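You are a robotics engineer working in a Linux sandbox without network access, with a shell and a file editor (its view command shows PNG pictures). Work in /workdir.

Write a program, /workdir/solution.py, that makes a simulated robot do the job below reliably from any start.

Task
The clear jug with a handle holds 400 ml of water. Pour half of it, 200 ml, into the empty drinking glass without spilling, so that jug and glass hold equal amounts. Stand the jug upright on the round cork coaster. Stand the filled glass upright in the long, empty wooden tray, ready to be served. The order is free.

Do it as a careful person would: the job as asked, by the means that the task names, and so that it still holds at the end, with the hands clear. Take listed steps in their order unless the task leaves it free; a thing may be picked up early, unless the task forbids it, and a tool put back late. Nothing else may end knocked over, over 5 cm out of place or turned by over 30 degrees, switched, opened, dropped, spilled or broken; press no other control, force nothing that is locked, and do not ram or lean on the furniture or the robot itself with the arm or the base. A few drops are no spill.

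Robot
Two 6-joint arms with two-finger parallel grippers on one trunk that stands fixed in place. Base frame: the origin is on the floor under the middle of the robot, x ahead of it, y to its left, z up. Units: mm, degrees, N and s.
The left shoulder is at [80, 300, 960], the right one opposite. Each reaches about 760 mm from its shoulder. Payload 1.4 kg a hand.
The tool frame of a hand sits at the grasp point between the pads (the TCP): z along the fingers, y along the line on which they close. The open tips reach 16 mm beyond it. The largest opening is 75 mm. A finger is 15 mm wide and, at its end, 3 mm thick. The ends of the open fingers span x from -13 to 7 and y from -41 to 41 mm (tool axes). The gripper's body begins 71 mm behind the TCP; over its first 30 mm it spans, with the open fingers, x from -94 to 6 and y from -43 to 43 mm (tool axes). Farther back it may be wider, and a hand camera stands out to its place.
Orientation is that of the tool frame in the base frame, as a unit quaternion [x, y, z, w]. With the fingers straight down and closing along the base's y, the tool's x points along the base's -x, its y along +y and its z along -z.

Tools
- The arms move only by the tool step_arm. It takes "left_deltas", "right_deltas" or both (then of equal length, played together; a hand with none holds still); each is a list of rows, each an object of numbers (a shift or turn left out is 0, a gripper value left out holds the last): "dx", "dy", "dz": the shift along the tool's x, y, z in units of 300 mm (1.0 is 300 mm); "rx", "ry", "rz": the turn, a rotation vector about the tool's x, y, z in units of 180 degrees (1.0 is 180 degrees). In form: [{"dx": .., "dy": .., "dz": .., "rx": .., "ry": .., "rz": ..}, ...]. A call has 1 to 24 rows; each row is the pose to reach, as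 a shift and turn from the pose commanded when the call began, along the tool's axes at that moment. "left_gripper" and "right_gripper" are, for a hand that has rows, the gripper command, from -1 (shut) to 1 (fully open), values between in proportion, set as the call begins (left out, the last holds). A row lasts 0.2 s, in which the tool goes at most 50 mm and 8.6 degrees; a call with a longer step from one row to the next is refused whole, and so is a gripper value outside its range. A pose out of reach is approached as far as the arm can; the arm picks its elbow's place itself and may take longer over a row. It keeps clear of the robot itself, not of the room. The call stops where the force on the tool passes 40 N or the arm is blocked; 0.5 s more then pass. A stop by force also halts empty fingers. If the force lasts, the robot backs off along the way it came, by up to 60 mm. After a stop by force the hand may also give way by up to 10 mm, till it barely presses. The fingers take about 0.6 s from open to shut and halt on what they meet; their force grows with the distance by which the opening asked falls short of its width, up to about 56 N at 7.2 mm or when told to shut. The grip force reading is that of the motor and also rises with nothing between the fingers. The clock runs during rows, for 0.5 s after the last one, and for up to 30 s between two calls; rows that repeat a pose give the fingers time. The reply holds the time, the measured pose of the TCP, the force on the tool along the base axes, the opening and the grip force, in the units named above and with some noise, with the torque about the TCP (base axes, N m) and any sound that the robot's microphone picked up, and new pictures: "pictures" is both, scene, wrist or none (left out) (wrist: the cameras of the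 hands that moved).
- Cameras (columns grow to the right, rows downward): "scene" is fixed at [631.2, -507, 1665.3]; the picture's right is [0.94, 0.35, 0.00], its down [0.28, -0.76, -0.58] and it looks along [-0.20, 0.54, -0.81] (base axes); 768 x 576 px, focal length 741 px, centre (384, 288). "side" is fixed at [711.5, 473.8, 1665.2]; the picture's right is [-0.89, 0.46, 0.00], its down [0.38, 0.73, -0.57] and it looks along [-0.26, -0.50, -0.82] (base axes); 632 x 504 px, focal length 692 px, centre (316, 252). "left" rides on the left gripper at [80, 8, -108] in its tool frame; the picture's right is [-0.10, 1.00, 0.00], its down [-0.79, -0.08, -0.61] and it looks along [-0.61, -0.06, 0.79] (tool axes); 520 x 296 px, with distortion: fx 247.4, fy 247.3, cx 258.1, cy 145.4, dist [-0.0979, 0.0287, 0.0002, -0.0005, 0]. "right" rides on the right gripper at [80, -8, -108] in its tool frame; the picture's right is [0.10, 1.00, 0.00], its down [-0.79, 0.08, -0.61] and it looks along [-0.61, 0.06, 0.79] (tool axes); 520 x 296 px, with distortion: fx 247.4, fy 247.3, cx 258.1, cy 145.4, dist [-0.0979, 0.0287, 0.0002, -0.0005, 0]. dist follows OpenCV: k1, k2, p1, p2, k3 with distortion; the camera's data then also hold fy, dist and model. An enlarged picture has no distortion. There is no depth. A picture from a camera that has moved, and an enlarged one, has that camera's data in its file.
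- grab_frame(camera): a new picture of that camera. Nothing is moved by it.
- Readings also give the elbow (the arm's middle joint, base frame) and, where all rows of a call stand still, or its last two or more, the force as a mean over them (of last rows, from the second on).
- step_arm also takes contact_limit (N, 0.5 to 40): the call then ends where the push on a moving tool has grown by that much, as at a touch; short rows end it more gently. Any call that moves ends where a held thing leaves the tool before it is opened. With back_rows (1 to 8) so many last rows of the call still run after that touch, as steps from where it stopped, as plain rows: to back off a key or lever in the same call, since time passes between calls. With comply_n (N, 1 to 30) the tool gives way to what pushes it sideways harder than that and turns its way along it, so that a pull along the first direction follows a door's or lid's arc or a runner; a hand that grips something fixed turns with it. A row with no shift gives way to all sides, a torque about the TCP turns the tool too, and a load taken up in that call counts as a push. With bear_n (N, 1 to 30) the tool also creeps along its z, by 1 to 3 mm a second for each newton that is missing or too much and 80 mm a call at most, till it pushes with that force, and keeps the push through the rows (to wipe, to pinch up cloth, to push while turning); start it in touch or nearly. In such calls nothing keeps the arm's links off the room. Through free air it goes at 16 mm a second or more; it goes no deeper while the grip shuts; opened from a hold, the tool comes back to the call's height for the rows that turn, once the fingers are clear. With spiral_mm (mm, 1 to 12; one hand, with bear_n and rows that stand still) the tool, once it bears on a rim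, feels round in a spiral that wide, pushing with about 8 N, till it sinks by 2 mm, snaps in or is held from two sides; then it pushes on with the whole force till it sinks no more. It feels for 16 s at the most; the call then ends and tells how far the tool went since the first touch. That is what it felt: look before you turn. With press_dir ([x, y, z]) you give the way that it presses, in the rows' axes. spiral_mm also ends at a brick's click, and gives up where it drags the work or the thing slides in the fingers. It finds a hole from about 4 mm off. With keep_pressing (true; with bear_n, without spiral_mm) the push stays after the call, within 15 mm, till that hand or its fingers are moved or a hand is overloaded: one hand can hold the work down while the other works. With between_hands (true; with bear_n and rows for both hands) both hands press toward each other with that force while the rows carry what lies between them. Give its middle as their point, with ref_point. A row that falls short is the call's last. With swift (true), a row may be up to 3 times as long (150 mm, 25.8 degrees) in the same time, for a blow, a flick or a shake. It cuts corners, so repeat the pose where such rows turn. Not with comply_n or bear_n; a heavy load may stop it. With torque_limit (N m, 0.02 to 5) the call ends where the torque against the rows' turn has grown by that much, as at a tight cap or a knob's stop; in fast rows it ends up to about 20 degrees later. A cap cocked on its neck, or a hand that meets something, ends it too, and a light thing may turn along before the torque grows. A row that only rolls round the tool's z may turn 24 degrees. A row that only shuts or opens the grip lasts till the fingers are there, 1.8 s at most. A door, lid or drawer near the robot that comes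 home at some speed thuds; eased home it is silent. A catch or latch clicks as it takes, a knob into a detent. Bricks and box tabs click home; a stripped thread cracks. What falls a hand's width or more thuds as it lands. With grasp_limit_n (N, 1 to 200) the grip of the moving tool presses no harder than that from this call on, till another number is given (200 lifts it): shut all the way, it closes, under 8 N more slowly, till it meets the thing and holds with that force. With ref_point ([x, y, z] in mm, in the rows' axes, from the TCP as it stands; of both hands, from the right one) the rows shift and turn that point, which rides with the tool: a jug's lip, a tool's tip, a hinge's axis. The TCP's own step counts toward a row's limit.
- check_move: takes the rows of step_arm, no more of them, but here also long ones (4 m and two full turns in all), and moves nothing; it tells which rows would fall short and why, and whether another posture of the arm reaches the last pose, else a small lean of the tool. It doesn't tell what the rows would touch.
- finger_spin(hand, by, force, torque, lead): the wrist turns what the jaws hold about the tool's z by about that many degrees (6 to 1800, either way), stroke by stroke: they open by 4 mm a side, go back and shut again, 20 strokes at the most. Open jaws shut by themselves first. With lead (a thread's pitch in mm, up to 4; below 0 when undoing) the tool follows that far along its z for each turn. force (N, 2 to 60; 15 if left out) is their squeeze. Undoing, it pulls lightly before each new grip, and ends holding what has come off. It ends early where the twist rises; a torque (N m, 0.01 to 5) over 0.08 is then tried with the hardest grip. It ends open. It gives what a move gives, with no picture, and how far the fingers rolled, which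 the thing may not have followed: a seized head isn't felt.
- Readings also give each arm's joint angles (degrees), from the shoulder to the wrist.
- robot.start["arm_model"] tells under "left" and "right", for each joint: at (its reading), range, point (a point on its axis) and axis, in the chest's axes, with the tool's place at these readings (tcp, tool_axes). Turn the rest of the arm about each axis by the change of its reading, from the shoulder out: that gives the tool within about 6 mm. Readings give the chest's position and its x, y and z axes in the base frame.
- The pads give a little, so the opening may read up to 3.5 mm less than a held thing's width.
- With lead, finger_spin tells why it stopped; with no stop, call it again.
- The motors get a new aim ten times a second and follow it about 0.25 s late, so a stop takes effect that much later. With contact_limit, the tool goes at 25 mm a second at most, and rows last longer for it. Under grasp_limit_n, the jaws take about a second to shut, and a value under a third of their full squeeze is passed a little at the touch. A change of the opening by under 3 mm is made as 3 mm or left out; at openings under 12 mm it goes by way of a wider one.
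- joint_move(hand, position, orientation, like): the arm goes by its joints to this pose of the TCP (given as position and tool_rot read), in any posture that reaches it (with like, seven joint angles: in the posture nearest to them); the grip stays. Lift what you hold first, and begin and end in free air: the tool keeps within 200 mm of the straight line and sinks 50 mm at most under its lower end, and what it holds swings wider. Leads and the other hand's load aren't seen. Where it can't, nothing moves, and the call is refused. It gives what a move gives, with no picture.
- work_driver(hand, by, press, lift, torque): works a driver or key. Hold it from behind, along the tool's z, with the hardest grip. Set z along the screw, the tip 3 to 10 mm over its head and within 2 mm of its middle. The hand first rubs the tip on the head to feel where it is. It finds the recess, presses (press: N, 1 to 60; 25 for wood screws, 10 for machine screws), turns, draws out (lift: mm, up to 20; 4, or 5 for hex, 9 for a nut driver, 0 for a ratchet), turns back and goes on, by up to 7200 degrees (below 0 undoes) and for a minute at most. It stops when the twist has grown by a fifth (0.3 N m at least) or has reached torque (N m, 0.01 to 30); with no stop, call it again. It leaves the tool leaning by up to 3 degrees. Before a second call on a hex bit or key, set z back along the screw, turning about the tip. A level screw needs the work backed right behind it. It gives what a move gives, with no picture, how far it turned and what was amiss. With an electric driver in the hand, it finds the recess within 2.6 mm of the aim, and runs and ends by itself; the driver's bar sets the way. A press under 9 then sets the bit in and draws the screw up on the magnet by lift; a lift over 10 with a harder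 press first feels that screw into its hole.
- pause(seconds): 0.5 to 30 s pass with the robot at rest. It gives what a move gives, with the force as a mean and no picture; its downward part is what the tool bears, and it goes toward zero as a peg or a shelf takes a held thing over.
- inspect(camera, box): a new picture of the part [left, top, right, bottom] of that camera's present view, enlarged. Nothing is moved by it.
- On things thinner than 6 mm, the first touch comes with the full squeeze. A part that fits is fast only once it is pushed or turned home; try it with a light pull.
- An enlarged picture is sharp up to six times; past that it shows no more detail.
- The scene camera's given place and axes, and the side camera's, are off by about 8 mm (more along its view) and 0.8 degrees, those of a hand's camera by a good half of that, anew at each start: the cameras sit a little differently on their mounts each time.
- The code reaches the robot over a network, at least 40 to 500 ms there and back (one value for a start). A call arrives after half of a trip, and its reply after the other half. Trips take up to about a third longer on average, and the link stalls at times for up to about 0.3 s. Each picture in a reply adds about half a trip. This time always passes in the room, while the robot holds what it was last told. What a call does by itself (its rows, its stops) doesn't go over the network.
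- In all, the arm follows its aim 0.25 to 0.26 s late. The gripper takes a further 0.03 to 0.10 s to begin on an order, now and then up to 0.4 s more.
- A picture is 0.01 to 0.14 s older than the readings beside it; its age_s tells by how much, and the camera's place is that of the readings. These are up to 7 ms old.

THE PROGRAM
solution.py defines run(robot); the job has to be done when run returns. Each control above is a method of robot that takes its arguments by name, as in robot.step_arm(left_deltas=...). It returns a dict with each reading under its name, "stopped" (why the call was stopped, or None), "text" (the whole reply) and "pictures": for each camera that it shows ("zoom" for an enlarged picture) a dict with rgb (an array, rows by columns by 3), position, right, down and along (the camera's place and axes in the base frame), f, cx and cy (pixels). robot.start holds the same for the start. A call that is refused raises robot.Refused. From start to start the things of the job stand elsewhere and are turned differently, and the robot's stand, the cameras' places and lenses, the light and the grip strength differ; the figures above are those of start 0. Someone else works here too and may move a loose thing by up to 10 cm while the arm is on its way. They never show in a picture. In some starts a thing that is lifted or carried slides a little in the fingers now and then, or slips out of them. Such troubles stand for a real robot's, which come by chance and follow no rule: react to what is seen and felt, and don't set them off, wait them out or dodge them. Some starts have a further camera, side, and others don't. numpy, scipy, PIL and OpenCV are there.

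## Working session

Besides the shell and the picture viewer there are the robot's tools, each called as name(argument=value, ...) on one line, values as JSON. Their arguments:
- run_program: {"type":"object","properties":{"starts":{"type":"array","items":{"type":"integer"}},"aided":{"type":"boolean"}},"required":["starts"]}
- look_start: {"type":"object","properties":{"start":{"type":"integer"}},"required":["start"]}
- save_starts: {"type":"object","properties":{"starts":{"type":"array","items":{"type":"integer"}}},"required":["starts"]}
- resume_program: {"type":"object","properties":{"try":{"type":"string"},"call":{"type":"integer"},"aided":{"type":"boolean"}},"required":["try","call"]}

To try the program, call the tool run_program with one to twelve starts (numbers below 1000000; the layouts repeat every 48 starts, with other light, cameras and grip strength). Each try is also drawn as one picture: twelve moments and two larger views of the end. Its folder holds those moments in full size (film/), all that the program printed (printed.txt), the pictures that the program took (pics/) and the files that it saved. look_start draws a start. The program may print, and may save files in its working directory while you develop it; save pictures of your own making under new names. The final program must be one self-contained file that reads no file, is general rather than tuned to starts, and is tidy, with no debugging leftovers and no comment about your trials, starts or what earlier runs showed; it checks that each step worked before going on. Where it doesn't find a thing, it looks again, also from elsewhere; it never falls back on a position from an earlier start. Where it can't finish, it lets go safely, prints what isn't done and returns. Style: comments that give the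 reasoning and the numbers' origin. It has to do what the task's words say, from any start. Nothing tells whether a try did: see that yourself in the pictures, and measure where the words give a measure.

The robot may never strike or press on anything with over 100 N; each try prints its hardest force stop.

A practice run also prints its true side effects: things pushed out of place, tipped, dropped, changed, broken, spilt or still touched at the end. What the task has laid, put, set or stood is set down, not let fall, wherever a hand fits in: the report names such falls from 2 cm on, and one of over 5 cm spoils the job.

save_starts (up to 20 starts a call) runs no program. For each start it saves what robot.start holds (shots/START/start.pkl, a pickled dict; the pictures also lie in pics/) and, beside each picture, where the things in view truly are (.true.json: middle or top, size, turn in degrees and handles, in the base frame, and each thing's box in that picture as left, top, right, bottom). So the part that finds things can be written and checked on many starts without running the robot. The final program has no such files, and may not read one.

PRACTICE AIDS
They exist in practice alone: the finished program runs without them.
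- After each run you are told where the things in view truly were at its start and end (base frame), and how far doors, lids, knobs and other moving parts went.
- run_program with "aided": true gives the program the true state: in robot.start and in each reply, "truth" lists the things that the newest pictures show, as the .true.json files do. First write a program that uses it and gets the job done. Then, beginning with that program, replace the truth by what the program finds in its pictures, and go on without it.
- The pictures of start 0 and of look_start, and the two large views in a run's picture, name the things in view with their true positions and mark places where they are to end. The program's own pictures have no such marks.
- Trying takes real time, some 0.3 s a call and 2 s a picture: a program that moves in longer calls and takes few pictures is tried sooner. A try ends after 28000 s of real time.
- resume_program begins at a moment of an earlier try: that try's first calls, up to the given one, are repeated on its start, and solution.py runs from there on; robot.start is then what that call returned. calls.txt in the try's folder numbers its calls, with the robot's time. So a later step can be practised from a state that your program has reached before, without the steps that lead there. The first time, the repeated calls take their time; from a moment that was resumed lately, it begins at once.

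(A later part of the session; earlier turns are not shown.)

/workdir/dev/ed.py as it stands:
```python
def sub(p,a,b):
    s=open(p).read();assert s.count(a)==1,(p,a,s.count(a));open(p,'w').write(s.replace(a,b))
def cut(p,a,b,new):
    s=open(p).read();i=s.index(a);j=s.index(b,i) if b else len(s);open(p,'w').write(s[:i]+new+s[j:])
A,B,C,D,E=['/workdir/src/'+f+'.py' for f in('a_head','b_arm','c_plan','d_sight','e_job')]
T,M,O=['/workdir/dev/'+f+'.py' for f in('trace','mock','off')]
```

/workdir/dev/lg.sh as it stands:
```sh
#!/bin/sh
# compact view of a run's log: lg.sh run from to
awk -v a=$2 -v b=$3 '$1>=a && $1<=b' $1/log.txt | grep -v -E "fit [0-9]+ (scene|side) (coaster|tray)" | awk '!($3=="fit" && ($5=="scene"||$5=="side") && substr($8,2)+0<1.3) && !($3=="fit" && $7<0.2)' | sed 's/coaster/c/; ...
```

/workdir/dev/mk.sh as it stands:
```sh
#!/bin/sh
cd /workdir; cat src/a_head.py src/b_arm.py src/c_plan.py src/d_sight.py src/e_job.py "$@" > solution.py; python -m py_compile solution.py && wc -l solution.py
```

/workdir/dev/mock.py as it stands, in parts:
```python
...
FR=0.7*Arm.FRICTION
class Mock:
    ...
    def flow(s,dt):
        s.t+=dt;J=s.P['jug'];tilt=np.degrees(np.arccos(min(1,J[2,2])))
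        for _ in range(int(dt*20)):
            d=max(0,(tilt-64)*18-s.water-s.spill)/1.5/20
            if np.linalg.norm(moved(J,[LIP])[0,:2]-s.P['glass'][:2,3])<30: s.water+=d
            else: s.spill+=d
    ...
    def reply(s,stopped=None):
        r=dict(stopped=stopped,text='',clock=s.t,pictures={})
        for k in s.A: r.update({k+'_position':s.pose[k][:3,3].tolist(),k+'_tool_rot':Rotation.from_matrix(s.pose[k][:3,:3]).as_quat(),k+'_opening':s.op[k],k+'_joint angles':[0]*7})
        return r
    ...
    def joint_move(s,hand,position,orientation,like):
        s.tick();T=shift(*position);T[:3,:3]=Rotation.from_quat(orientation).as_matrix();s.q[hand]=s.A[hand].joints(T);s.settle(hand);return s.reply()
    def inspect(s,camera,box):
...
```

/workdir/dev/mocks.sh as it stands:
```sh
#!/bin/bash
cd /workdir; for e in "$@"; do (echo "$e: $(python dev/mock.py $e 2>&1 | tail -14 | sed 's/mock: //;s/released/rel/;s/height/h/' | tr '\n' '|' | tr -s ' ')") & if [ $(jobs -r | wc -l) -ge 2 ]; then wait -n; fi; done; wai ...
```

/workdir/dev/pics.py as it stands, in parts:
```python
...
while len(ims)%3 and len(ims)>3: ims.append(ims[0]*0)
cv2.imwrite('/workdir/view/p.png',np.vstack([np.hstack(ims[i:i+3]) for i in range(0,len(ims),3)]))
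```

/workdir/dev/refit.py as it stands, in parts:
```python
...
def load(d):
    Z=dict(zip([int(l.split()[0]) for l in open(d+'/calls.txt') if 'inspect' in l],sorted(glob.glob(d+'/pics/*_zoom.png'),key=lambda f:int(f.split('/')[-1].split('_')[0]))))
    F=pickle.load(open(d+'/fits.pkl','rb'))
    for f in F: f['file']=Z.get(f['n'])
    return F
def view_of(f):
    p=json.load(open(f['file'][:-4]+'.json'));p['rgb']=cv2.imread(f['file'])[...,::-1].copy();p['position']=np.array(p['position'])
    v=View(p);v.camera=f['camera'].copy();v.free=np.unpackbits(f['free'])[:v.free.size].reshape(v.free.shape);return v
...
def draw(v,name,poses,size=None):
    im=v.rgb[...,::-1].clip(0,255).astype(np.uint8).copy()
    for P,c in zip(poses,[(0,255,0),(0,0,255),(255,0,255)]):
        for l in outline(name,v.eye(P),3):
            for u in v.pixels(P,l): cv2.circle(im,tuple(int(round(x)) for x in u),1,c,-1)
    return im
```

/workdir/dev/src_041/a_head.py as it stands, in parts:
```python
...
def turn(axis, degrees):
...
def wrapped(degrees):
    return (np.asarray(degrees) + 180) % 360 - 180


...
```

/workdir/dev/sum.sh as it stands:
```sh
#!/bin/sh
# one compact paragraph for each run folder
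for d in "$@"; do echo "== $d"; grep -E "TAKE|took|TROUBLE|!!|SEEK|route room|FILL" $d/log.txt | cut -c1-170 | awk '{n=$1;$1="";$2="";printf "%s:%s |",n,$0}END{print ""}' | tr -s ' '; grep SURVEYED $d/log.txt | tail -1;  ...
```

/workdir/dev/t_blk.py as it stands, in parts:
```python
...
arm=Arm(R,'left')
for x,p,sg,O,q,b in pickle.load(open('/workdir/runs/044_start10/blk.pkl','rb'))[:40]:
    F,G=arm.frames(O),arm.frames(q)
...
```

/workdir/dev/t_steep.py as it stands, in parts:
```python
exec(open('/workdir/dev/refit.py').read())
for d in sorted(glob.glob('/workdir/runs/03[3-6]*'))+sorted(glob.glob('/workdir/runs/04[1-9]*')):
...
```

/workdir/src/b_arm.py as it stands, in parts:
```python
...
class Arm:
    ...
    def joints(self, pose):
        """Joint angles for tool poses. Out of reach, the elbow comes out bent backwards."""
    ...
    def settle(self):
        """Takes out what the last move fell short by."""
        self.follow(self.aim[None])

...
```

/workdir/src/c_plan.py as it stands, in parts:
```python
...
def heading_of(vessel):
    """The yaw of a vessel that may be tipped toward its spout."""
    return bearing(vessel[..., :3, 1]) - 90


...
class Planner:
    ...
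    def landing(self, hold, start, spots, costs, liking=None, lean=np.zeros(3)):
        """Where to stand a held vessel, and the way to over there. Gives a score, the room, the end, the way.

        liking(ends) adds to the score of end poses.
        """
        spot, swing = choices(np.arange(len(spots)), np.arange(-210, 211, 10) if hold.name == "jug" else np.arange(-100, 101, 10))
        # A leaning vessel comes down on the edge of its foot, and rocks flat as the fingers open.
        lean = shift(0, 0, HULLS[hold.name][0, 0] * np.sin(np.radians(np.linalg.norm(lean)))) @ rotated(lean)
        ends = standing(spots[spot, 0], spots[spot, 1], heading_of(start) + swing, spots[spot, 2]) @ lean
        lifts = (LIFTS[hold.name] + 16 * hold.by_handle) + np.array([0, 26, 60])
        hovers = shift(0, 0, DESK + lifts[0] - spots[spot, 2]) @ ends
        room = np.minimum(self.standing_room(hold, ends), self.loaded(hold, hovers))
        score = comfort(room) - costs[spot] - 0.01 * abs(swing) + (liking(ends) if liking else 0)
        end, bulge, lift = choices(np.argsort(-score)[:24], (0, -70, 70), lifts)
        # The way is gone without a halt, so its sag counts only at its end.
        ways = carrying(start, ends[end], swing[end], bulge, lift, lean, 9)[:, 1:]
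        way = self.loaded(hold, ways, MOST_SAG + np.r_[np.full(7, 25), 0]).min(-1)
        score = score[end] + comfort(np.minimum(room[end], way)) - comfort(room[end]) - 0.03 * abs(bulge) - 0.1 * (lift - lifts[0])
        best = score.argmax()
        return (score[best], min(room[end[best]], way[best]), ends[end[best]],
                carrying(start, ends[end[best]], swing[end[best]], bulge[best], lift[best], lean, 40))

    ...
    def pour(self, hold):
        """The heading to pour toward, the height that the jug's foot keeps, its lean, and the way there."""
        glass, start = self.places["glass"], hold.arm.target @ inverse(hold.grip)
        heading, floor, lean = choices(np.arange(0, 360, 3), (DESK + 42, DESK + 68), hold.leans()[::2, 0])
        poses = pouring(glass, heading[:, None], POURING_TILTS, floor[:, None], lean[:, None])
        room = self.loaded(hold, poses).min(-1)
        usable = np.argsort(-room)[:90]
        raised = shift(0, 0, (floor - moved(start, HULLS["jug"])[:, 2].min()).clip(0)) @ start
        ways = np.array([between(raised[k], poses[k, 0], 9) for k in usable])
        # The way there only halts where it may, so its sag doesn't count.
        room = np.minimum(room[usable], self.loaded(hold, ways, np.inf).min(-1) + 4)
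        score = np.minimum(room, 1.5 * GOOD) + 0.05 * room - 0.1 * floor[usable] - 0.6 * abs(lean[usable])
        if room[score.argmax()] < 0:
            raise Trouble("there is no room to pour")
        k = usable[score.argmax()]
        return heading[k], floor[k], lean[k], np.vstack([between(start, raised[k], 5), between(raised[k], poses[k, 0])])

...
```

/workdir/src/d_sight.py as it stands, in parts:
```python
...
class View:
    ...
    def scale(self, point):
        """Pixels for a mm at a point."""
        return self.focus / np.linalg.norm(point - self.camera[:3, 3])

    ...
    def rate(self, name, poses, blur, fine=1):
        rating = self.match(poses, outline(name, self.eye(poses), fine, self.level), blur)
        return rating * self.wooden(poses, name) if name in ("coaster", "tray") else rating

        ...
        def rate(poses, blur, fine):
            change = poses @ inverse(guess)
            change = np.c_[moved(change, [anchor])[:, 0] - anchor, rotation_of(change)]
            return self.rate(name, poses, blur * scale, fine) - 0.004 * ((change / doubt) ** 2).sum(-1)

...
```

```bash
cd /workdir; python - <<'EOF'
exec(open('dev/ed.py').read())
sub(C,"        # The way is gone without a halt, so its sag counts only at its end.\n","        # In passing, more sag does no harm.\n")
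sub(C,"        # The way there only halts where it may, so its sag doesn't count.\n","")
sub(M,"s.q[hand]=s.A[hand].joints(T);s.settle(hand);return s.reply()","q=s.A[hand].joints(T);s.fr[hand]=np.clip(s.fr[hand]+q-s.q[hand],-FR,FR);s.q[hand]=q;s.settle(hand);s.flow(1);s.cpu=time.process_time();return s.reply()")
EOF
dev/mk.sh dev/trace.py; dev/mocks.sh 10 25 28 3 0 8 > /tmp/m.txt; cat /tmp/m.txt | cut -c1-400; for d in $(grep -o "/tmp/mock[0-9]*" /tmp/m.txt); do awk '$3=="TAKE"{printf "| %s %s %s %s ",$4,$5,$6,$7} $3=="FILL"{printf "FILL "} $3=="DELIVER"{printf "D "} $3=="swing"{printf "%s ",$4} END{print ""}' $d/log.txt; done
```

```text
1677 solution.py
10:  rel jug h -1 t 80 call 60 tilt 1| rel jug h 0 t 218 call 194 tilt 1| rel glass h -2 t 292 call 253 tilt 0|Done: the glass holds 205 ml.|end: calls 262 t 307 cpu 45 water 200 spill 0 jug off 12 glass [17. -6.] /tmp/mock8613|
25:  rel jug h -3 t 78 call 55 tilt 0| rel jug h -6 t 225 call 200 tilt 1| rel glass h -4 t 297 call 255 tilt 0|Done: the glass holds 208 ml.|end: calls 263 t 311 cpu 46 water 203 spill 0 jug off 10 glass [-4. 9.] /tmp/mock8623|
3:  rel jug h 0 t 77 call 51 tilt 1| rel jug h 0 t 230 call 199 tilt 1| rel glass h -2 t 305 call 257 tilt 0|Done: the glass holds 200 ml.|end: calls 265 t 319 cpu 48 water 196 spill 0 jug off 7 glass [75. -2.] /tmp/mock8652|
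28:  rel jug h -4 t 82 call 60 tilt 0| rel jug h 0 t 233 call 208 tilt 1| rel glass h -3 t 307 call 265 tilt 0|Done: the glass holds 199 ml.|end: calls 273 t 321 cpu 48 water 202 spill 0 jug off 11 glass [-66. -7.] /tmp/mock8639|
8:  rel jug h 0 t 75 call 53 tilt 1| rel jug h 0 t 214 call 192 tilt 1| rel glass h -3 t 281 call 241 tilt 0|Done: the glass holds 200 ml.|end: calls 250 t 296 cpu 43 water 200 spill 0 jug off 11 glass [7. 4.] /tmp/mock8675|
0:  rel jug h -1 t 77 call 55 tilt 0| rel jug h 0 t 231 call 212 tilt 1| rel glass h -2 t 297 call 263 tilt 0|Done: the glass holds 208 ml.|end: calls 271 t 311 cpu 47 water 205 spill 0 jug off 11 glass [-16. 21.] /tmp/mock8665|
| jug right pitch 45 D 51 55 57 59 | jug right handle  FILL D | glass left pitch 23 D 39 42 45 45 46 46 49 51 51 50 50 51 51 51 51 47 41 
| jug right pitch 52 D | jug right handle  30 40 50 60 FILL D | glass right pitch 23 D 42 46 53 47 49 50 50 50 50 49 49 49 49 49 49 49 47 42 
| jug right pitch 45 D | jug right handle  33 45 58 64 61 61 FILL D | glass right pitch 26 D 41 44 44 52 47 48 47 47 54 47 47 46 47 47 47 47 47 47 47 43 38 
| jug right pitch 60 D | jug right handle  35 51 64 62 61 66 FILL D | glass left pitch 26 D 40 43 46 46 54 48 49 49 49 55 52 51 49 49 49 49 49 49 48 43 
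| jug right pitch 52 D | jug right handle  FILL D | glass left pitch 42 D 
| jug right pitch 52 D | jug right handle  44 56 63 70 62 63 FILL D 42 47 50 50 | glass left pitch 35 D 39 39 39 39 39 39 36 31 
```

run_program(starts=[10,25,28,0,18,23], aided=true)

```text
start 10: the program ran to its end; ended at 381 s after 286 calls; force stops 0; side effects: none; picture: runs/045_start10/film.png
truly, at the start (base frame, mm): water jug middle [560.0, -16.0, 834.0], turned 78.0 degrees; tumbler middle [399.0, 128.0, 796.0], turned -131.0 degrees; coaster top [434.0, -113.0, 756.0], turned -1.0 degrees; string tray top [771.0, 129.0, 754.0], turned -92.0 degrees; coaster middle [434.0, -113.0, 753.0], turned -1.0 degrees; practice notebook middle [520.0, 450.0, 758.0], turned -84.0 degrees; pencil middle [490.0, 565.0, 756.0], turned 7.0 degrees; computer mouse middle [780.0, 395.0, 771.0], turned -80.0 degrees; string tray middle [771.0, 129.0, 770.0], turned -92.0 degrees
truly, at the end (base frame, mm): water jug middle [437.0, -132.0, 840.0], turned -103.0 degrees; tumbler middle [777.0, 135.0, 800.0], turned -66.0 degrees; coaster top [435.0, -112.0, 756.0], turned -1.0 degrees; string tray top [771.0, 129.0, 754.0], turned -92.0 degrees; pencil middle [490.0, 565.0, 756.0], turned 7.0 degrees; practice notebook middle [520.0, 450.0, 758.0], turned -84.0 degrees; mahogany ukulele middle [527.0, 870.0, 789.0], turned -26.0 degrees
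truly, parts that move: desk lamp arm turns from -25 (shut) to 30 (open) degrees: 0.1 at the start, 0.1 to 0.1 on the way, 0.1 at the end; desk lamp button slides from 0 (shut) to 3 (open) mm: -0 at the start, -0 to -0 on the way, -0 at the end
Done: the glass holds 195 ml.

start 25: the program ran to its end; ended at 761 s after 609 calls; force stops 0; side effects: none; picture: runs/045_start25/film.png
truly, at the start (base frame, mm): water jug middle [592.0, -204.0, 834.0], turned 97.0 degrees; tumbler middle [532.0, 30.0, 796.0], turned 53.0 degrees; coaster top [403.0, -203.0, 756.0], turned -31.0 degrees; string tray top [756.0, -88.0, 754.0], turned 104.0 degrees; coaster middle [403.0, -203.0, 753.0], turned -31.0 degrees; practice notebook middle [520.0, 300.0, 758.0], turned -84.0 degrees; pencil middle [490.0, 415.0, 756.0], turned 7.0 degrees; mahogany ukulele middle [527.0, 720.0, 789.0], turned -26.0 degrees; computer mouse middle [780.0, 245.0, 771.0], turned -80.0 degrees; desk pad middle [644.0, 604.0, 751.0], turned -90.0 degrees; string tray middle [756.0, -88.0, 770.0], turned 104.0 degrees; desk lamp arm middle [727.0, 305.0, 1181.0], turned to 0.1 degrees (shut -25.0, open 30.0); mahogany ukulele a string middle [546.0, 719.0, 818.0], slid to 0.0 (shut 0.0, open 3.0); mahogany ukulele e string middle [536.0, 724.0, 818.0], slid to 0.0 (shut 0.0, open 3.0)
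truly, at the end (base frame, mm): water jug middle [420.0, -217.0, 840.0], turned -51.0 degrees; tumbler middle [742.0, -116.0, 800.0], turned 80.0 degrees; coaster top [403.0, -203.0, 756.0], turned -29.0 degrees; string tray top [756.0, -88.0, 754.0], turned 104.0 degrees; mahogany ukulele middle [527.0, 720.0, 789.0], turned -26.0 degrees; pencil middle [490.0, 415.0, 756.0], turned 7.0 degrees; mahogany ukulele g string middle [516.0, 734.0, 818.0], slid to 0.0 (shut 0.0, open 3.0); mahogany ukulele c string middle [526.0, 729.0, 818.0], slid to 0.0 (shut 0.0, open 3.0); mahogany ukulele e string middle [536.0, 724.0, 818.0], slid to 0.0 (shut 0.0, open 3.0); mahogany ukulele a string middle [546.0, 719.0, 818.0], slid to 0.0 (shut 0.0, open 3.0); felt pick middle [401.0, 821.0, 754.0], turned -90.0 degrees; practice notebook middle [520.0, 300.0, 758.0], turned -84.0 degrees
truly, parts that move: desk lamp arm turns from -25 (shut) to 30 (open) degrees: 0.1 at the start, 0.1 to 0.1 on the way, 0.1 at the end; mahogany ukulele a string slides from 0 (shut) to 3 (open) mm: 0 at the start, 0 to 0 on the way, 0 at the end; mahogany ukulele e string slides from 0 (shut) to 3 (open) mm: 0 at the start, 0 to 0 on the way, 0 at the end; mahogany ukulele g string slides from 0 (shut) to 3 (open) mm: 0 at the start, 0 to 0 on the way, 0 at the end; mahogany ukulele c string slides from 0 (shut) to 3 (open) mm: 0 at the start, 0 to 0 on the way, 0 at the end; top desk drawer unit drawer slides from 0 (shut) to 455 (open) mm: 0 at the start, 0 to 0 on the way, 0 at the end; desk lamp button slides from 0 (shut) to 3 (open) mm: -0 at the start, -0 to -0 on the way, -0 at the end
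Done: the glass holds 196 ml.

start 28: the program ran to its end; ended at 553 s after 338 calls; force stops 0; side effects: none; picture: runs/045_start28/film.png
truly, at the start (base frame, mm): water jug middle [587.0, -269.0, 834.0], turned -174.0 degrees; tumbler middle [564.0, -18.0, 796.0], turned 121.0 degrees; coaster top [372.0, -170.0, 756.0], turned -72.0 degrees; string tray top [757.0, -27.0, 754.0], turned -67.0 degrees; pencil middle [440.0, 365.0, 756.0], turned 7.0 degrees; practice notebook middle [470.0, 250.0, 758.0], turned -84.0 degrees; coaster middle [372.0, -170.0, 753.0], turned -72.0 degrees; mahogany ukulele middle [477.0, 670.0, 789.0], turned -26.0 degrees; desk pad middle [594.0, 554.0, 751.0], turned -90.0 degrees; computer mouse middle [730.0, 195.0, 771.0], turned -80.0 degrees; mahogany ukulele a string middle [496.0, 669.0, 818.0], slid to 0.0 (shut 0.0, open 3.0); mahogany ukulele e string middle [486.0, 674.0, 818.0], slid to 0.0 (shut 0.0, open 3.0); mahogany ukulele c string middle [476.0, 679.0, 818.0], slid to 0.0 (shut 0.0, open 3.0); mahogany ukulele g string middle [466.0, 684.0, 818.0], slid to 0.0 (shut 0.0, open 3.0); desk lamp arm middle [677.0, 255.0, 1181.0], turned to 0.1 degrees (shut -25.0, open 30.0); keyboard middle [755.0, 465.0, 765.0], turned -86.0 degrees
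truly, at the end (base frame, mm): water jug middle [393.0, -184.0, 840.0], turned -42.0 degrees; tumbler middle [730.0, 39.0, 800.0], turned 88.0 degrees; coaster top [373.0, -169.0, 756.0], turned -70.0 degrees; string tray top [757.0, -27.0, 754.0], turned -67.0 degrees; mahogany ukulele middle [477.0, 670.0, 789.0], turned -26.0 degrees; mahogany ukulele g string middle [466.0, 684.0, 818.0], slid to 0.0 (shut 0.0, open 3.0); mahogany ukulele c string middle [476.0, 679.0, 818.0], slid to 0.0 (shut 0.0, open 3.0); mahogany ukulele e string middle [486.0, 674.0, 818.0], slid to 0.0 (shut 0.0, open 3.0); mahogany ukulele a string middle [496.0, 669.0, 818.0], slid to 0.0 (shut 0.0, open 3.0); pencil middle [440.0, 365.0, 756.0], turned 7.0 degrees; peach-dot string sleeve middle [438.0, 802.0, 752.0], its own corners [[384.0, 843.0, 752.0], [399.0, 746.0, 752.0], [494.0, 760.0, 752.0], [477.0, 860.0, 752.0]], 100% lying open; torn plain string sleeve middle [398.0, 831.0, 752.0], its own corners [[346.0, 866.0, 752.0], [358.0, 783.0, 752.0], [440.0, 779.0, 752.0], [443.0, 886.0, 752.0]], 100% lying open; practice notebook middle [470.0, 250.0, 758.0], turned -84.0 degrees; desk pad middle [594.0, 554.0, 751.0], turned -90.0 degrees
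truly, parts that move: mahogany ukulele a string slides from 0 (shut) to 3 (open) mm: 0 at the start, 0 to 0 on the way, 0 at the end; mahogany ukulele e string slides from 0 (shut) to 3 (open) mm: 0 at the start, 0 to 0 on the way, 0 at the end; mahogany ukulele c string slides from 0 (shut) to 3 (open) mm: 0 at the start, 0 to 0 on the way, 0 at the end; mahogany ukulele g string slides from 0 (shut) to 3 (open) mm: 0 at the start, 0 to 0 on the way, 0 at the end; desk lamp arm turns from -25 (shut) to 30 (open) degrees: 0.1 at the start, 0.1 to 0.1 on the way, 0.1 at the end; desk lamp button slides from 0 (shut) to 3 (open) mm: -0 at the start, -0 to -0 on the way, -0 at the end
Done: the glass holds 212 ml.

start 0: the program ran to its end; ended at 410 s after 328 calls; force stops 0; side effects: none; picture: runs/045_start0/film.png
truly, at the start (base frame, mm): water jug middle [555.0, -162.0, 834.0], turned 56.0 degrees; tumbler middle [485.0, 93.0, 796.0], turned -140.0 degrees; coaster top [347.0, -28.0, 756.0], turned -84.0 degrees; string tray top [710.0, 123.0, 754.0], turned -10.0 degrees; practice notebook middle [470.0, 350.0, 758.0], turned -84.0 degrees; pencil middle [440.0, 465.0, 756.0], turned 7.0 degrees; coaster middle [347.0, -28.0, 753.0], turned -84.0 degrees; computer mouse middle [730.0, 295.0, 771.0], turned -80.0 degrees; string tray middle [710.0, 123.0, 770.0], turned -10.0 degrees; mahogany ukulele middle [477.0, 770.0, 789.0], turned -26.0 degrees; desk lamp arm middle [677.0, 355.0, 1181.0], turned to 0.1 degrees (shut -25.0, open 30.0); desk pad middle [594.0, 654.0, 751.0], turned -90.0 degrees
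truly, at the end (base frame, mm): water jug middle [375.0, -16.0, 840.0], turned 14.0 degrees; tumbler middle [682.0, 121.0, 800.0], turned -105.0 degrees; coaster top [348.0, -28.0, 756.0], turned -82.0 degrees; pencil middle [440.0, 465.0, 756.0], turned 7.0 degrees; mahogany ukulele middle [477.0, 770.0, 789.0], turned -26.0 degrees; practice notebook middle [470.0, 350.0, 758.0], turned -84.0 degrees; mahogany ukulele g string middle [466.0, 784.0, 818.0], slid to 0.0 (shut 0.0, open 3.0); mahogany ukulele c string middle [476.0, 779.0, 818.0], slid to 0.0 (shut 0.0, open 3.0); mahogany ukulele e string middle [486.0, 774.0, 818.0], slid to 0.0 (shut 0.0, open 3.0); mahogany ukulele a string middle [496.0, 769.0, 818.0], slid to 0.0 (shut 0.0, open 3.0); thick old black string middle [427.0, 828.0, 753.0]; felt pick middle [351.0, 871.0, 754.0], turned -90.0 degrees
truly, parts that move: desk lamp arm turns from -25 (shut) to 30 (open) degrees: 0.1 at the start, 0.1 to 0.1 on the way, 0.1 at the end; mahogany ukulele c string slides from 0 (shut) to 3 (open) mm: 0 at the start, 0 to 0 on the way, 0 at the end; mahogany ukulele e string slides from 0 (shut) to 3 (open) mm: 0 at the start, 0 to 0 on the way, 0 at the end; mahogany ukulele g string slides from 0 (shut) to 3 (open) mm: 0 at the start, 0 to 0 on the way, 0 at the end; mahogany ukulele a string slides from 0 (shut) to 3 (open) mm: 0 at the start, 0 to 0 on the way, 0 at the end; desk lamp button slides from 0 (shut) to 3 (open) mm: -0 at the start, -0 to -0 on the way, -0 at the end
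Trouble: the right arm stopped: stopped in row 11 (right hand): the held thing left the tool; the commanded pose is now the measured one.
Done: the glass holds 199 ml.

start 18: the program ran to its end; ended at 159 s after 100 calls; force stops 0; side effects: none; picture: runs/045_start18/film.png
truly, at the start (base frame, mm): water jug middle [454.0, -120.0, 834.0], turned -87.0 degrees; tumbler middle [470.0, 27.0, 796.0], turned 73.0 degrees; coaster top [315.0, -76.0, 756.0], turned 112.0 degrees; string tray top [671.0, -60.0, 754.0], turned 112.0 degrees; practice notebook middle [420.0, 350.0, 758.0], turned -84.0 degrees; pencil middle [390.0, 465.0, 756.0], turned 7.0 degrees; coaster middle [315.0, -76.0, 753.0], turned 112.0 degrees; computer mouse middle [680.0, 295.0, 771.0], turned -80.0 degrees; desk lamp arm middle [627.0, 355.0, 1181.0], turned to 0.1 degrees (shut -25.0, open 30.0); string tray middle [671.0, -60.0, 770.0], turned 112.0 degrees; mahogany ukulele middle [427.0, 770.0, 789.0], turned -26.0 degrees; desk pad middle [544.0, 654.0, 751.0], turned -90.0 degrees; keyboard middle [705.0, 565.0, 765.0], turned -86.0 degrees
truly, at the end (base frame, mm): water jug middle [453.0, -121.0, 834.0], turned -86.0 degrees; tumbler middle [470.0, 27.0, 796.0], turned 73.0 degrees; coaster top [315.0, -76.0, 756.0], turned 112.0 degrees; string tray top [671.0, -60.0, 754.0], turned 112.0 degrees; pencil middle [390.0, 465.0, 756.0], turned 7.0 degrees; mahogany ukulele middle [427.0, 770.0, 789.0], turned -26.0 degrees; practice notebook middle [420.0, 350.0, 758.0], turned -84.0 degrees; mahogany ukulele c string middle [426.0, 779.0, 818.0], slid to 0.0 (shut 0.0, open 3.0); desk pad middle [544.0, 654.0, 751.0], turned -90.0 degrees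; desk lamp arm middle [627.0, 355.0, 1181.0], turned to 0.1 degrees (shut -25.0, open 30.0)
truly, parts that move: desk lamp arm turns from -25 (shut) to 30 (open) degrees: 0.1 at the start, 0.1 to 0.1 on the way, 0.1 at the end; mahogany ukulele c string slides from 0 (shut) to 3 (open) mm: 0 at the start, 0 to 0 on the way, 0 at the end; mahogany ukulele g string slides from 0 (shut) to 3 (open) mm: 0 at the start, 0 to 0 on the way, 0 at the end; mahogany ukulele e string slides from 0 (shut) to 3 (open) mm: 0 at the start, 0 to 0 on the way, 0 at the end; mahogany ukulele a string slides from 0 (shut) to 3 (open) mm: 0 at the start, 0 to 0 on the way, 0 at the end
Trouble: the fingers missed the jug.
Trouble: the fingers missed the jug.
Trouble: the fingers missed the jug.
Trouble: the fingers missed the jug.
Not done: the water is not shared; the jug is not on the coaster; the glass is not in the tray.

start 23: the program ran to its end; ended at 437 s after 256 calls; force stops 0; side effects: none; picture: runs/045_start23/film.png
truly, at the start (base frame, mm): water jug middle [537.0, -176.0, 834.0], turned -157.0 degrees; tumbler middle [393.0, -22.0, 796.0], turned -65.0 degrees; coaster top [364.0, -234.0, 756.0], turned -92.0 degrees; string tray top [655.0, 40.0, 754.0], turned -28.0 degrees; practice notebook middle [420.0, 300.0, 758.0], turned -84.0 degrees; coaster middle [364.0, -234.0, 753.0], turned -92.0 degrees; pencil middle [390.0, 415.0, 756.0], turned 7.0 degrees; computer mouse middle [680.0, 245.0, 771.0], turned -80.0 degrees; mahogany ukulele middle [427.0, 720.0, 789.0], turned -26.0 degrees; desk pad middle [544.0, 604.0, 751.0], turned -90.0 degrees; desk lamp arm middle [627.0, 305.0, 1181.0], turned to 0.1 degrees (shut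 -25.0, open 30.0); string tray middle [655.0, 40.0, 770.0], turned -28.0 degrees; keyboard middle [705.0, 515.0, 765.0], turned -86.0 degrees
truly, at the end (base frame, mm): water jug middle [375.0, -252.0, 840.0], turned -31.0 degrees; tumbler middle [393.0, -22.0, 796.0], turned -65.0 degrees; coaster top [368.0, -232.0, 756.0], turned -87.0 degrees; string tray top [655.0, 40.0, 754.0], turned -28.0 degrees; mahogany ukulele middle [427.0, 720.0, 789.0], turned -26.0 degrees; pencil middle [390.0, 415.0, 756.0], turned 7.0 degrees; practice notebook middle [420.0, 300.0, 758.0], turned -84.0 degrees; desk pad middle [544.0, 604.0, 751.0], turned -90.0 degrees; coaster middle [368.0, -232.0, 753.0], turned -87.0 degrees
truly, parts that move: desk lamp arm turns from -25 (shut) to 30 (open) degrees: 0.1 at the start, 0.1 to 0.1 on the way, 0.1 at the end; desk lamp button slides from 0 (shut) to 3 (open) mm: -0 at the start, -0 to -0 on the way, -0 at the end
Trouble: there is no room to pour.
Trouble: there is no room to pour.
Trouble: there is no room to pour.
Trouble: there is no room to pour.
Not done: the water is not shared; the glass is not in the tray.
```

```bash
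cd /workdir; dev/sum.sh runs/045_start{10,25,28,0,18,23} | cut -c1-900; dev/lg.sh runs/045_start18 14 52 | grep -v track
```

```text
== runs/045_start10
24: TAKE jug right pitch 45 |37: took 7.0 |90: TAKE jug right handle |105: took 15.0 |122: FILL |226: TAKE glass left pitch 20 |239: took 5.8 |
286 375.4 SURVEYED off goal 10 0 fills [383. 407.] poured 195
== runs/045_start25
20: TAKE jug right pitch 52 |35: took 6.7 |73: TAKE jug right handle |90: took 15.0 |112: FILL |362: TAKE glass right pitch 26 |375: took 8.3 |409: TAKE glass right pitch 26 |424: took 7.7 |458: TAKE glass right pitch 26 |473: took 8.3 |507: TAKE glass right pitch 26 |519: took 7.4 |552: TAKE glass right pitch 26 |563: took 7.0 |599: route room 0 |
609 752.7 SURVEYED off goal 7 0 fills [391. 401.] poured 196
== runs/045_start28
19: TAKE jug right pitch 60 |31: took 5.2 |82: TAKE jug right handle |96: took 15.2 |117: FILL |285: TAKE glass left pitch 26 |300: took 7.0 |
338 544.5 SURVEYED off goal 9 0 fills [398. 407.] poured 212
== runs/045_start0
16: TAKE jug right pitch 52 |29: took 5.3 |35: !! STOP row 11 (right hand): the held thing left the tool |37: TROUBLE the right arm stopped: stopped in row 11 (right hand): the h |51: TAKE jug right pitch 60 |65: took 5.3 |112: TAKE jug right handle |127: took 14.9 |152: FILL |276: TAKE glass left pitch 35 |288: took 5.3 |
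328 400.1 SURVEYED off goal 11 0 fills [388. 395. 404.] poured 199
== runs/045_start18
17: TAKE jug right handle |18: route room -5 |31: TROUBLE the fingers missed the jug |44: TAKE jug right handle |52: TROUBLE the fingers missed the jug |65: TAKE jug right handle |73: TROUBLE the fingers missed the jug |86: TAKE jug right handle |94: TROUBLE the fingers missed the jug |
 83 124.7 SURVEYED off goal 140 146 fills [402. 401. 401.] poured 0
== runs/045_start23
16: TAKE jug right pitch 52 |30: took 4.8 |69: TAKE jug right handle |80: took 15.3 |97: TROUBLE there is no room to pour |132: TAKE jug right handle |146: took 15.0 |151: TROUBLE there is no room to pour |182: TAKE jug right handle |194: took 15.0 |198: TROUBLE there is no room to pour |229: TAKE jug right handle |240: took 11.9 |245: TROUBLE there is no room to pour |
225 371.1 SURVEYED off goal 6 191 fills [402. 407. 398. 417.] poured 0
 14 25.2 mount right [-5.9 1.7 -0.9] 1.00
 15 25.2 fit 15 right jug 0.59 s1.0 d [0 0 -2] err [0 6 -3] tilt 2/0 yaw -2
 15 25.2 locate jug 0.59 [-1 -6 -1] err [0 3 -1] tilt 0/0 yaw -2
 15 25.2 water jug 70.0:0.78 (402 ml) 66.0:0.24 (379 ml) [0]
 17 25.2 fit 17 side glass 0.55 s2.8 d [0 -1 0] err [3 5 1] tilt 1/0
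 17 25.2 TAKE jug right handle
 18 29.5 route room -5
 21 33.5 fit 21 right jug 0.26 s1.1 d [21 2 0] err [10 3 -2] tilt 3/0 yaw -27
 21 33.5 locate jug 0.26 [17 -3 -6] err [9 1 -7] tilt 0/0 yaw -27
 24 37.5 fit 24 right jug 0.33 s1.2 d [5 1 1] err [14 4 -6] tilt 2/0 yaw -32
 24 37.5 locate jug 0.33 [8 2 4] err [15 4 -4] tilt 0/0 yaw -32
 27 40.8 fit 27 right jug 0.33 s1.1 d [4 -3 -2] err [17 1 -7] tilt 2/0 yaw -35
 27 40.8 locate jug 0.33 [8 -2 2] err [18 2 -3] tilt 0/0 yaw -35
 30 46.3 closing at [1. -2. 2.]
 31 47.4 TROUBLE the fingers missed the jug
 31 47.4 CLEAR
 31 47.4 WITHDRAW above aim 1 [477. -102. 746.]
 32 48.7 relaxed [-0. 0. 0.]
 40 59.9 fit 40 side jug 0.52 s1.7 d [0 0 2] err [15 0 3] tilt 1/0 yaw -1
 41 59.9 fit 41 side glass 0.55 s2.8 d [-2 2 -2] err [12 3 -4] tilt 1/0
 41 59.9 SURVEYED off goal 140 146 fills [402.] poured 0
 42 67.4 mount right [-5.9 1.7 -0.9] 1.00
 43 67.4 fit 43 right jug 0.51 s1.0 d [-13 7 0] err [-8 8 -1] tilt 2/0 yaw -18
 43 67.4 locate jug 0.51 [-19 2 -2] err [-11 5 -2] tilt 0/0 yaw -18
 43 67.4 water jug 69.8:0.71 (401 ml) 65.8:0.28 (377 ml) [0]
 44 67.4 TAKE jug right handle
 48 73.9 fit 48 right jug 0.30 s1.1 d [5 6 1] err [-4 9 0] tilt 2/0 yaw -25
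 48 73.9 locate jug 0.30 [5 3 0] err [-4 8 -1] tilt 0/0 yaw -25
 51 79.4 closing at [2. 1. 1.]
 52 80.5 TROUBLE the fingers missed the jug
 52 80.5 CLEAR
 52 80.5 WITHDRAW above aim 1 [458. -92. 752.]
```

```bash
cd /workdir; cat > dev/t_show.py <<'EOF'
import sys
exec(open('/workdir/dev/refit.py').read())
ims=[];name=sys.argv[1];W=int(sys.argv[2])
for spec in sys.argv[3:]:
    run,n=spec.split(':');F=[f for f in load('/workdir/runs/'+run) if f['n']==int(n) and f['name']==name]
    f=max(F,key=lambda f:f['rating']);v=view_of(f)
    for im in (v.rgb[...,::-1].clip(0,255).astype(np.uint8),draw(v,name,[f['pose'],f['guess']])):
        H=int(W*.8);s=min(W/im.shape[1],H/im.shape[0]);im=cv2.resize(im,None,fx=s,fy=s,interpolation=cv2.INTER_AREA);o=np.zeros((H,W,3),np.uint8);o[:im.shape[0],:im.shape[1]]=im;cv2.putText(o,spec,(5,20),0,.5,(0,255,255),1);ims.append(o)
k=2 if W>500 else 4
while len(ims)%k: ims.append(ims[0]*0)
cv2.imwrite('/workdir/view/p.png',np.vstack([np.hstack(ims[i:i+k]) for i in range(0,len(ims),k)]))
EOF
python dev/t_show.py jug 420 045_start18:15 045_start18:21 045_start18:43 045_start18:48
```

```text
(no output)
```

View /workdir/view/p.png

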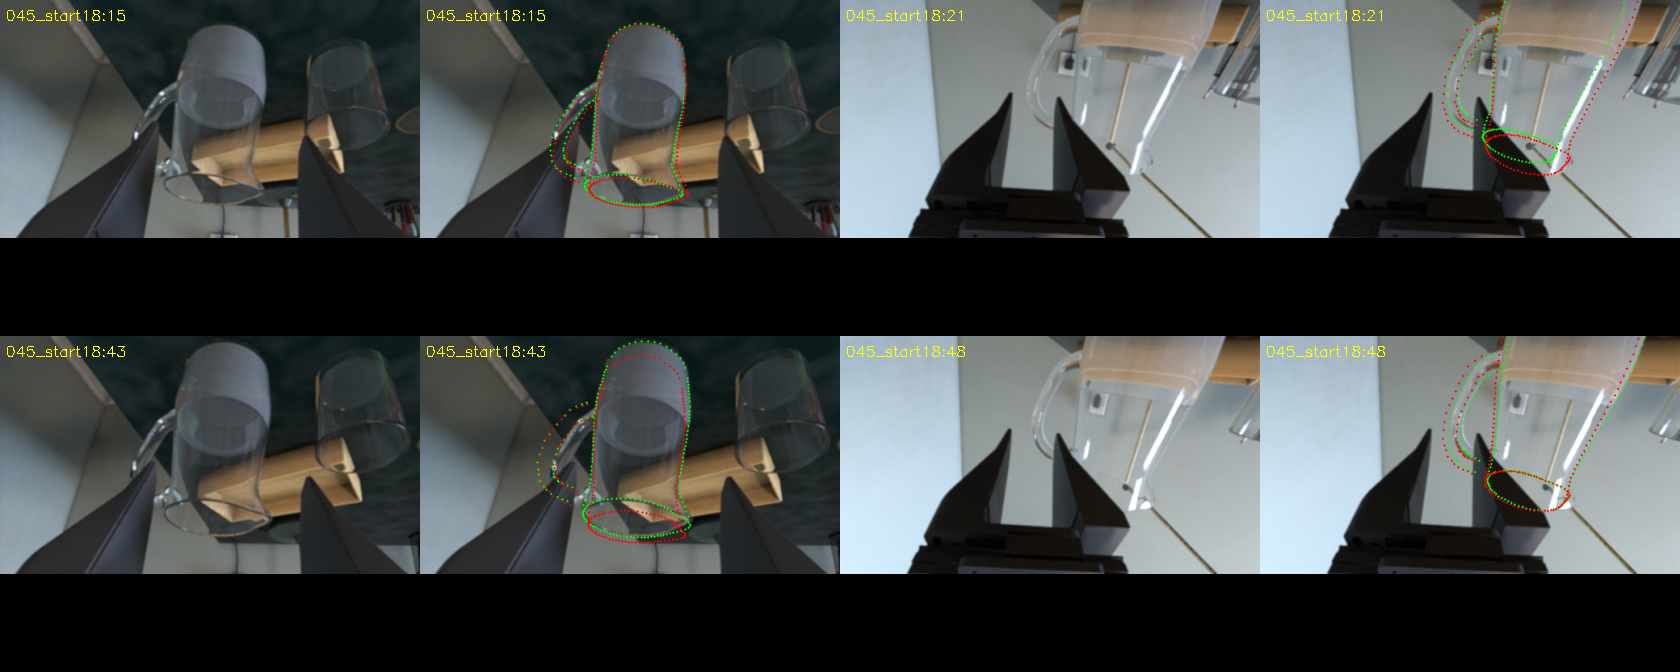

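```bash
cd /workdir; grep " jug " runs/045_start18/log.txt | grep " fit " | awk '$7>0.3' | cut -c1-120 | tr -s ' ' | head -32; python dev/t_show.py jug 420 045_start18:$(grep "scene jug" runs/045_start18/log.txt | awk 'substr($8,2)+0>1.3{print $4}' | head -1) 045_start18:40
```

```text
 8 11.7 fit 7 scene jug 0.58 s0.7 from guess [2 0 3] err [-8 33 3] tilt 1/0 yaw -162
 8 11.7 fit 7 scene jug 0.35 s0.7 from guess [2 0 0] err [223 124 0] tilt 0/0 yaw 51
 8 11.7 fit 7 scene jug 0.37 s0.7 from guess [ 1 1 -2] err [ 15 121 -2] tilt 1/0 yaw 149
 9 11.7 fit 9 scene jug 0.49 s2.0 from guess [ 3 2 -10] err [-8 3 -6] tilt 1/0 yaw -33
 9 11.7 fit 8 side jug 0.46 s0.5 from guess [ 0 -1 2] err [3 5 2] tilt 0/0 yaw -0
 9 11.7 fit 8 side jug 0.31 s0.6 from guess [-2 -1 3] err [239 20 2] tilt 0/0 yaw -131
 10 11.7 fit 10 side jug 0.50 s1.7 from guess [-1 2 0] err [2 6 2] tilt 1/0 yaw -0
 15 25.2 fit 15 right jug 0.59 s1.0 from guess [ 0 0 -2] err [ 0 6 -3] tilt 2/0 yaw -2
 16 25.2 fit 16 side jug 0.45 s0.5 from guess [ 3 -4 2] err [4 4 2] tilt 0/0 yaw 0
 24 37.5 fit 24 right jug 0.33 s1.2 from guess [5 1 1] err [14 4 -6] tilt 2/0 yaw -32
 27 40.8 fit 27 right jug 0.33 s1.1 from guess [ 4 -3 -2] err [17 1 -7] tilt 2/0 yaw -35
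 28 40.8 fit 28 scene jug 0.50 s0.7 from guess [-1 -2 -4] err [-12 5 -4] tilt 1/0 yaw -38
 39 59.9 fit 38 scene jug 0.54 s0.7 from guess [-2 -3 -6] err [ 2 2 -6] tilt 0/0 yaw -33
 39 59.9 fit 39 side jug 0.33 s0.5 from guess [-1 1 0] err [7 3 0] tilt 1/0 yaw -19
 39 59.9 fit 39 side jug 0.45 s0.5 from guess [ 0 -1 2] err [14 2 2] tilt 0/0 yaw -0
 39 59.9 fit 39 side jug 0.33 s0.6 from guess [2 0 0] err [259 -12 0] tilt 0/0 yaw -21
 40 59.9 fit 40 side jug 0.52 s1.7 from guess [0 0 2] err [15 0 3] tilt 1/0 yaw -1
 43 67.4 fit 43 right jug 0.51 s1.0 from guess [-13 7 0] err [-8 8 -1] tilt 2/0 yaw -18
 44 67.4 fit 44 scene jug 0.50 s0.7 from guess [-1 -1 -3] err [ 1 6 -3] tilt 1/0 yaw -34
 49 73.9 fit 49 scene jug 0.52 s0.7 from guess [-3 -3 -6] err [-8 3 -6] tilt 0/0 yaw -33
 60 92.2 fit 59 scene jug 0.52 s0.7 from guess [-2 -1 -4] err [-8 8 -3] tilt 1/0 yaw -33
 60 92.2 fit 60 side jug 0.34 s0.5 from guess [0 0 1] err [-2 5 1] tilt 1/0 yaw -19
 60 92.2 fit 60 side jug 0.45 s0.5 from guess [2 1 4] err [5 3 4] tilt 0/0 yaw -0
 60 92.2 fit 60 side jug 0.31 s0.5 from guess [-1 2 -1] err [-101 21 -1] tilt 0/0 yaw 82
 61 92.2 fit 61 side jug 0.53 s1.7 from guess [ 1 -1 2] err [6 1 6] tilt 1/0 yaw -1
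 64 99.8 fit 64 right jug 0.48 s1.0 from guess [-4 5 -1] err [-8 9 -1] tilt 2/0 yaw -25
 65 99.8 fit 65 scene jug 0.51 s0.7 from guess [-2 -3 -6] err [-8 5 -6] tilt 0/0 yaw -33
 70 106.7 fit 70 scene jug 0.52 s0.7 from guess [-2 -1 -4] err [-11 7 -4] tilt 1/0 yaw -33
 81 124.7 fit 80 scene jug 0.52 s0.7 from guess [-2 -1 -4] err [-9 8 -4] tilt 1/0 yaw -33
 81 124.7 fit 81 side jug 0.34 s0.5 from guess [-1 1 1] err [-3 6 1] tilt 1/0 yaw -19
 81 124.7 fit 81 side jug 0.45 s0.5 from guess [0 1 4] err [4 3 4] tilt 0/0 yaw -0
 81 124.7 fit 81 side jug 0.31 s0.6 from guess [ 1 -2 2] err [239 20 2] tilt 0/0 yaw -132
```

View /workdir/view/p.png

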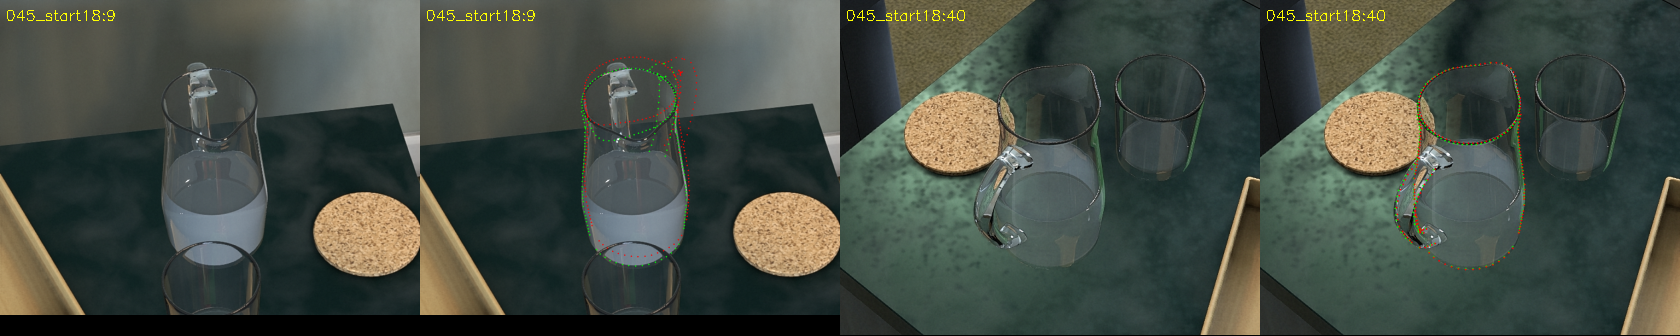

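```bash
cd /workdir; cat > dev/t_yaw.py <<'EOF'
exec(open('/workdir/dev/refit.py').read())
Y=np.arange(0,360,2)
for d in sorted(glob.glob('/workdir/runs/03[3-6]*'))+sorted(glob.glob('/workdir/runs/04[15-9]*')):
    try: F=load(d)
    except Exception as e: continue
    out=[];last=None
    for f in F:
        if f['name']!='jug' or f['rating']<0.18: continue
        t=[t for t in f['truth'] if t['name']=='water jug' and 'centre' in t]
        if not t or t[0]['tilt']>1 or t[0]['centre'][2]>842: continue
        a=f['args'];kind={18:'F',9:'c',7:'z'}.get(a[0])
        if kind is None or a[2]==5: continue
        axis=np.array(t[0]['centre'][:2])-17.5*np.array([np.cos(np.radians(t[0]['yaw'])),np.sin(np.radians(t[0]['yaw']))])
        if np.linalg.norm(f['pose'][:2,3]-axis)>45: continue
        e=wrapped(heading_of(f['pose'])-t[0]['yaw']);s='%s%.0f'%(kind,e)
        if kind!='c':
            v=view_of(f);P=f['pose']@turn('z',Y-heading_of(f['pose']));r=v.rate('jug',P,1.0*v.scale(f['pose'][:3,3]),2)
            e2=wrapped(Y[r.argmax()]-t[0]['yaw'])
            if abs(e2-e)>4: s+='>%.0f'%e2
            other=r[abs(wrapped(Y-Y[r.argmax()]))>12].max();s+='(%.0f)'%(100*(r.max()-other))
        out.append(s)
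    print(d[14:],*out)
EOF
python dev/t_yaw.py
```

```text
033_start0 F-0(4) c2 F-3(7) c1 c-0
033_start2 F-1(3) c0 F-2(9) c4 c1 F-3(10) c-2 c1 c3
033_start4 F-3(7) c-1 c-1 F4(6) c3 c1
033_start7 F-0(10) c-0 c2 F-2(14) c1 c2
033_start8 F2(9) c-0 F1(10) c-4 c-1 F1(10) c-3 c-2 F-1(6) c-2 c1 F1(11) c1 c-0
033_start9 F-0(12) c-4 F-2(10) c3 c0 c2 F-4(8) c2 c1 F-3(9) c0 c-0 F-4(6) c0 F-4(8) c2 c3 F-0(7) c1 c2 F-2(7) c-0 F0(7) c1 F-0(9) c-0 F-0(10) c1 F1(7) c1 F2(8) c0 F2(7) c2
036_start10 z-2(7) z1(12) F-1(8) z-1(7) c2 z-1(7) z-0(9) z5(14) F2(9) c-1 c1 z-2(12) z-2(9) c-3 c2 z-2(11) z-2(9)
036_start12 z3(11) z1(10) F2(9) c-2 c-2 z2(6) z2(12) F-3(7) c-4 c-4 z-1(10) z0(14) F-3(7) c5 c5 z-2(9) z0(9) z-3(5) z-3(7) z-1(6) z-177>-1(1)
036_start2 z-1(17) F-1(5) c0 z-0(11) z-1(15) F-5(9) c0 c1 z-0(14) z-0(14)
036_start9 z-0(11) z-167>0(9) F-4(9) c-1 c-5 z-1(12) F4(6) c-1 c-2 z-0(11) z4(6) F-0(8) c0 c-0 z1(11) z3(8) z3(8)
041_start10 z-1(7) z1(12) F1(8) z-1(7) c1 z-1(6) z-0(10) z2(17) F-0(9) c3 c5 z-2(13) z-0(8)
041_start11 z-1(10) z1(9) F2(12) c2 c1 z0(12) z1(14) F1(6) z1(12) c5 c6 z1(9) z150>-169(1) z-0(12) z-1(12) z0(9) z0(9) z0(10) z0(9) z0(9) z0(11) z-0(12)
041_start16 z1(11) z93>-1(7) F0(6) c2 z-0(11) z-1(17) F-6(9) c0 c0 z0(9) z-1(15)
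041_start25 z0(7) z-1(11) F1(8) z0(8) c0 z0(9) z1(9) z2(10) F-5(10) c2 c2 z-0(10) z-1(7) z-1(11)
041_start28 z1(11) z-1(11) F1(8) c2 z1(9) z-0(9) F-1(6) c4 c3 z1(11) z0(10)
041_start3 z1(9) z-32>1(10) F-0(7) c0 z1(6) z1(11) z1(12) F2(10) c1 z1(9) z1(9) F3(5) c-2 c-2 z0(12) z0(9) F-2(8) c1 z1(10) z1(8) z1(7)
045_start0 z2(9) z0(16) F1(1) c0 z-1(11) z-1(14) F1(3) c-0 z-1(4) z0(7) z-0(13) z-0(13) F-4(7) z1(8) c1 c2 z-0(9) z-0(8) z-3(4) z-0(7) z-0(8) z-0(8) z-0(7) z-0(7) z-0(8) z-3(5)
045_start10 z-1(6) z1(12) F-1(8) z-1(7) c0 z-1(6) z-1(11) z-1(10) F-1(8) c-1 c1 z-2(13) z-0(8)
045_start18 z-33>-1(6) z-0(9) F-2(7) c-27 c-32 c-35 z-1(10) F-18>-2(8) c-25 z-1(10) F-25>-2(6) c-32 z-1(9) F-20>-2(7) c-28
045_start23 z-0(8) z-0(13) F-1(7) c-2 c-2 z-2(13) z0(11) F-4(8) c5 z-1(9) z0(13) F-2(3) c-2 c-1 z-2(13) z1(7) F-3(6) c0 z-2(12) z-1(12) z1(12) F-4(8) c-0
045_start25 z0(8) z-1(11) F1(9) z-0(8) c0 c0 z0(7) z1(8) z3(8) F-5(10) c2 c4 z-0(9) z-1(10) z0(6) z-5(3) z-1(5) z-5(3) z1(7) z-5(3) z1(7) z-5(2) z0(6) z-5(3) z-2(6) z-5(3)
045_start28 z1(11) z-1(11) F4(7) c2 z1(12) z-0(10) F-2(6) c1 c5 z1(10) z2(8)
```

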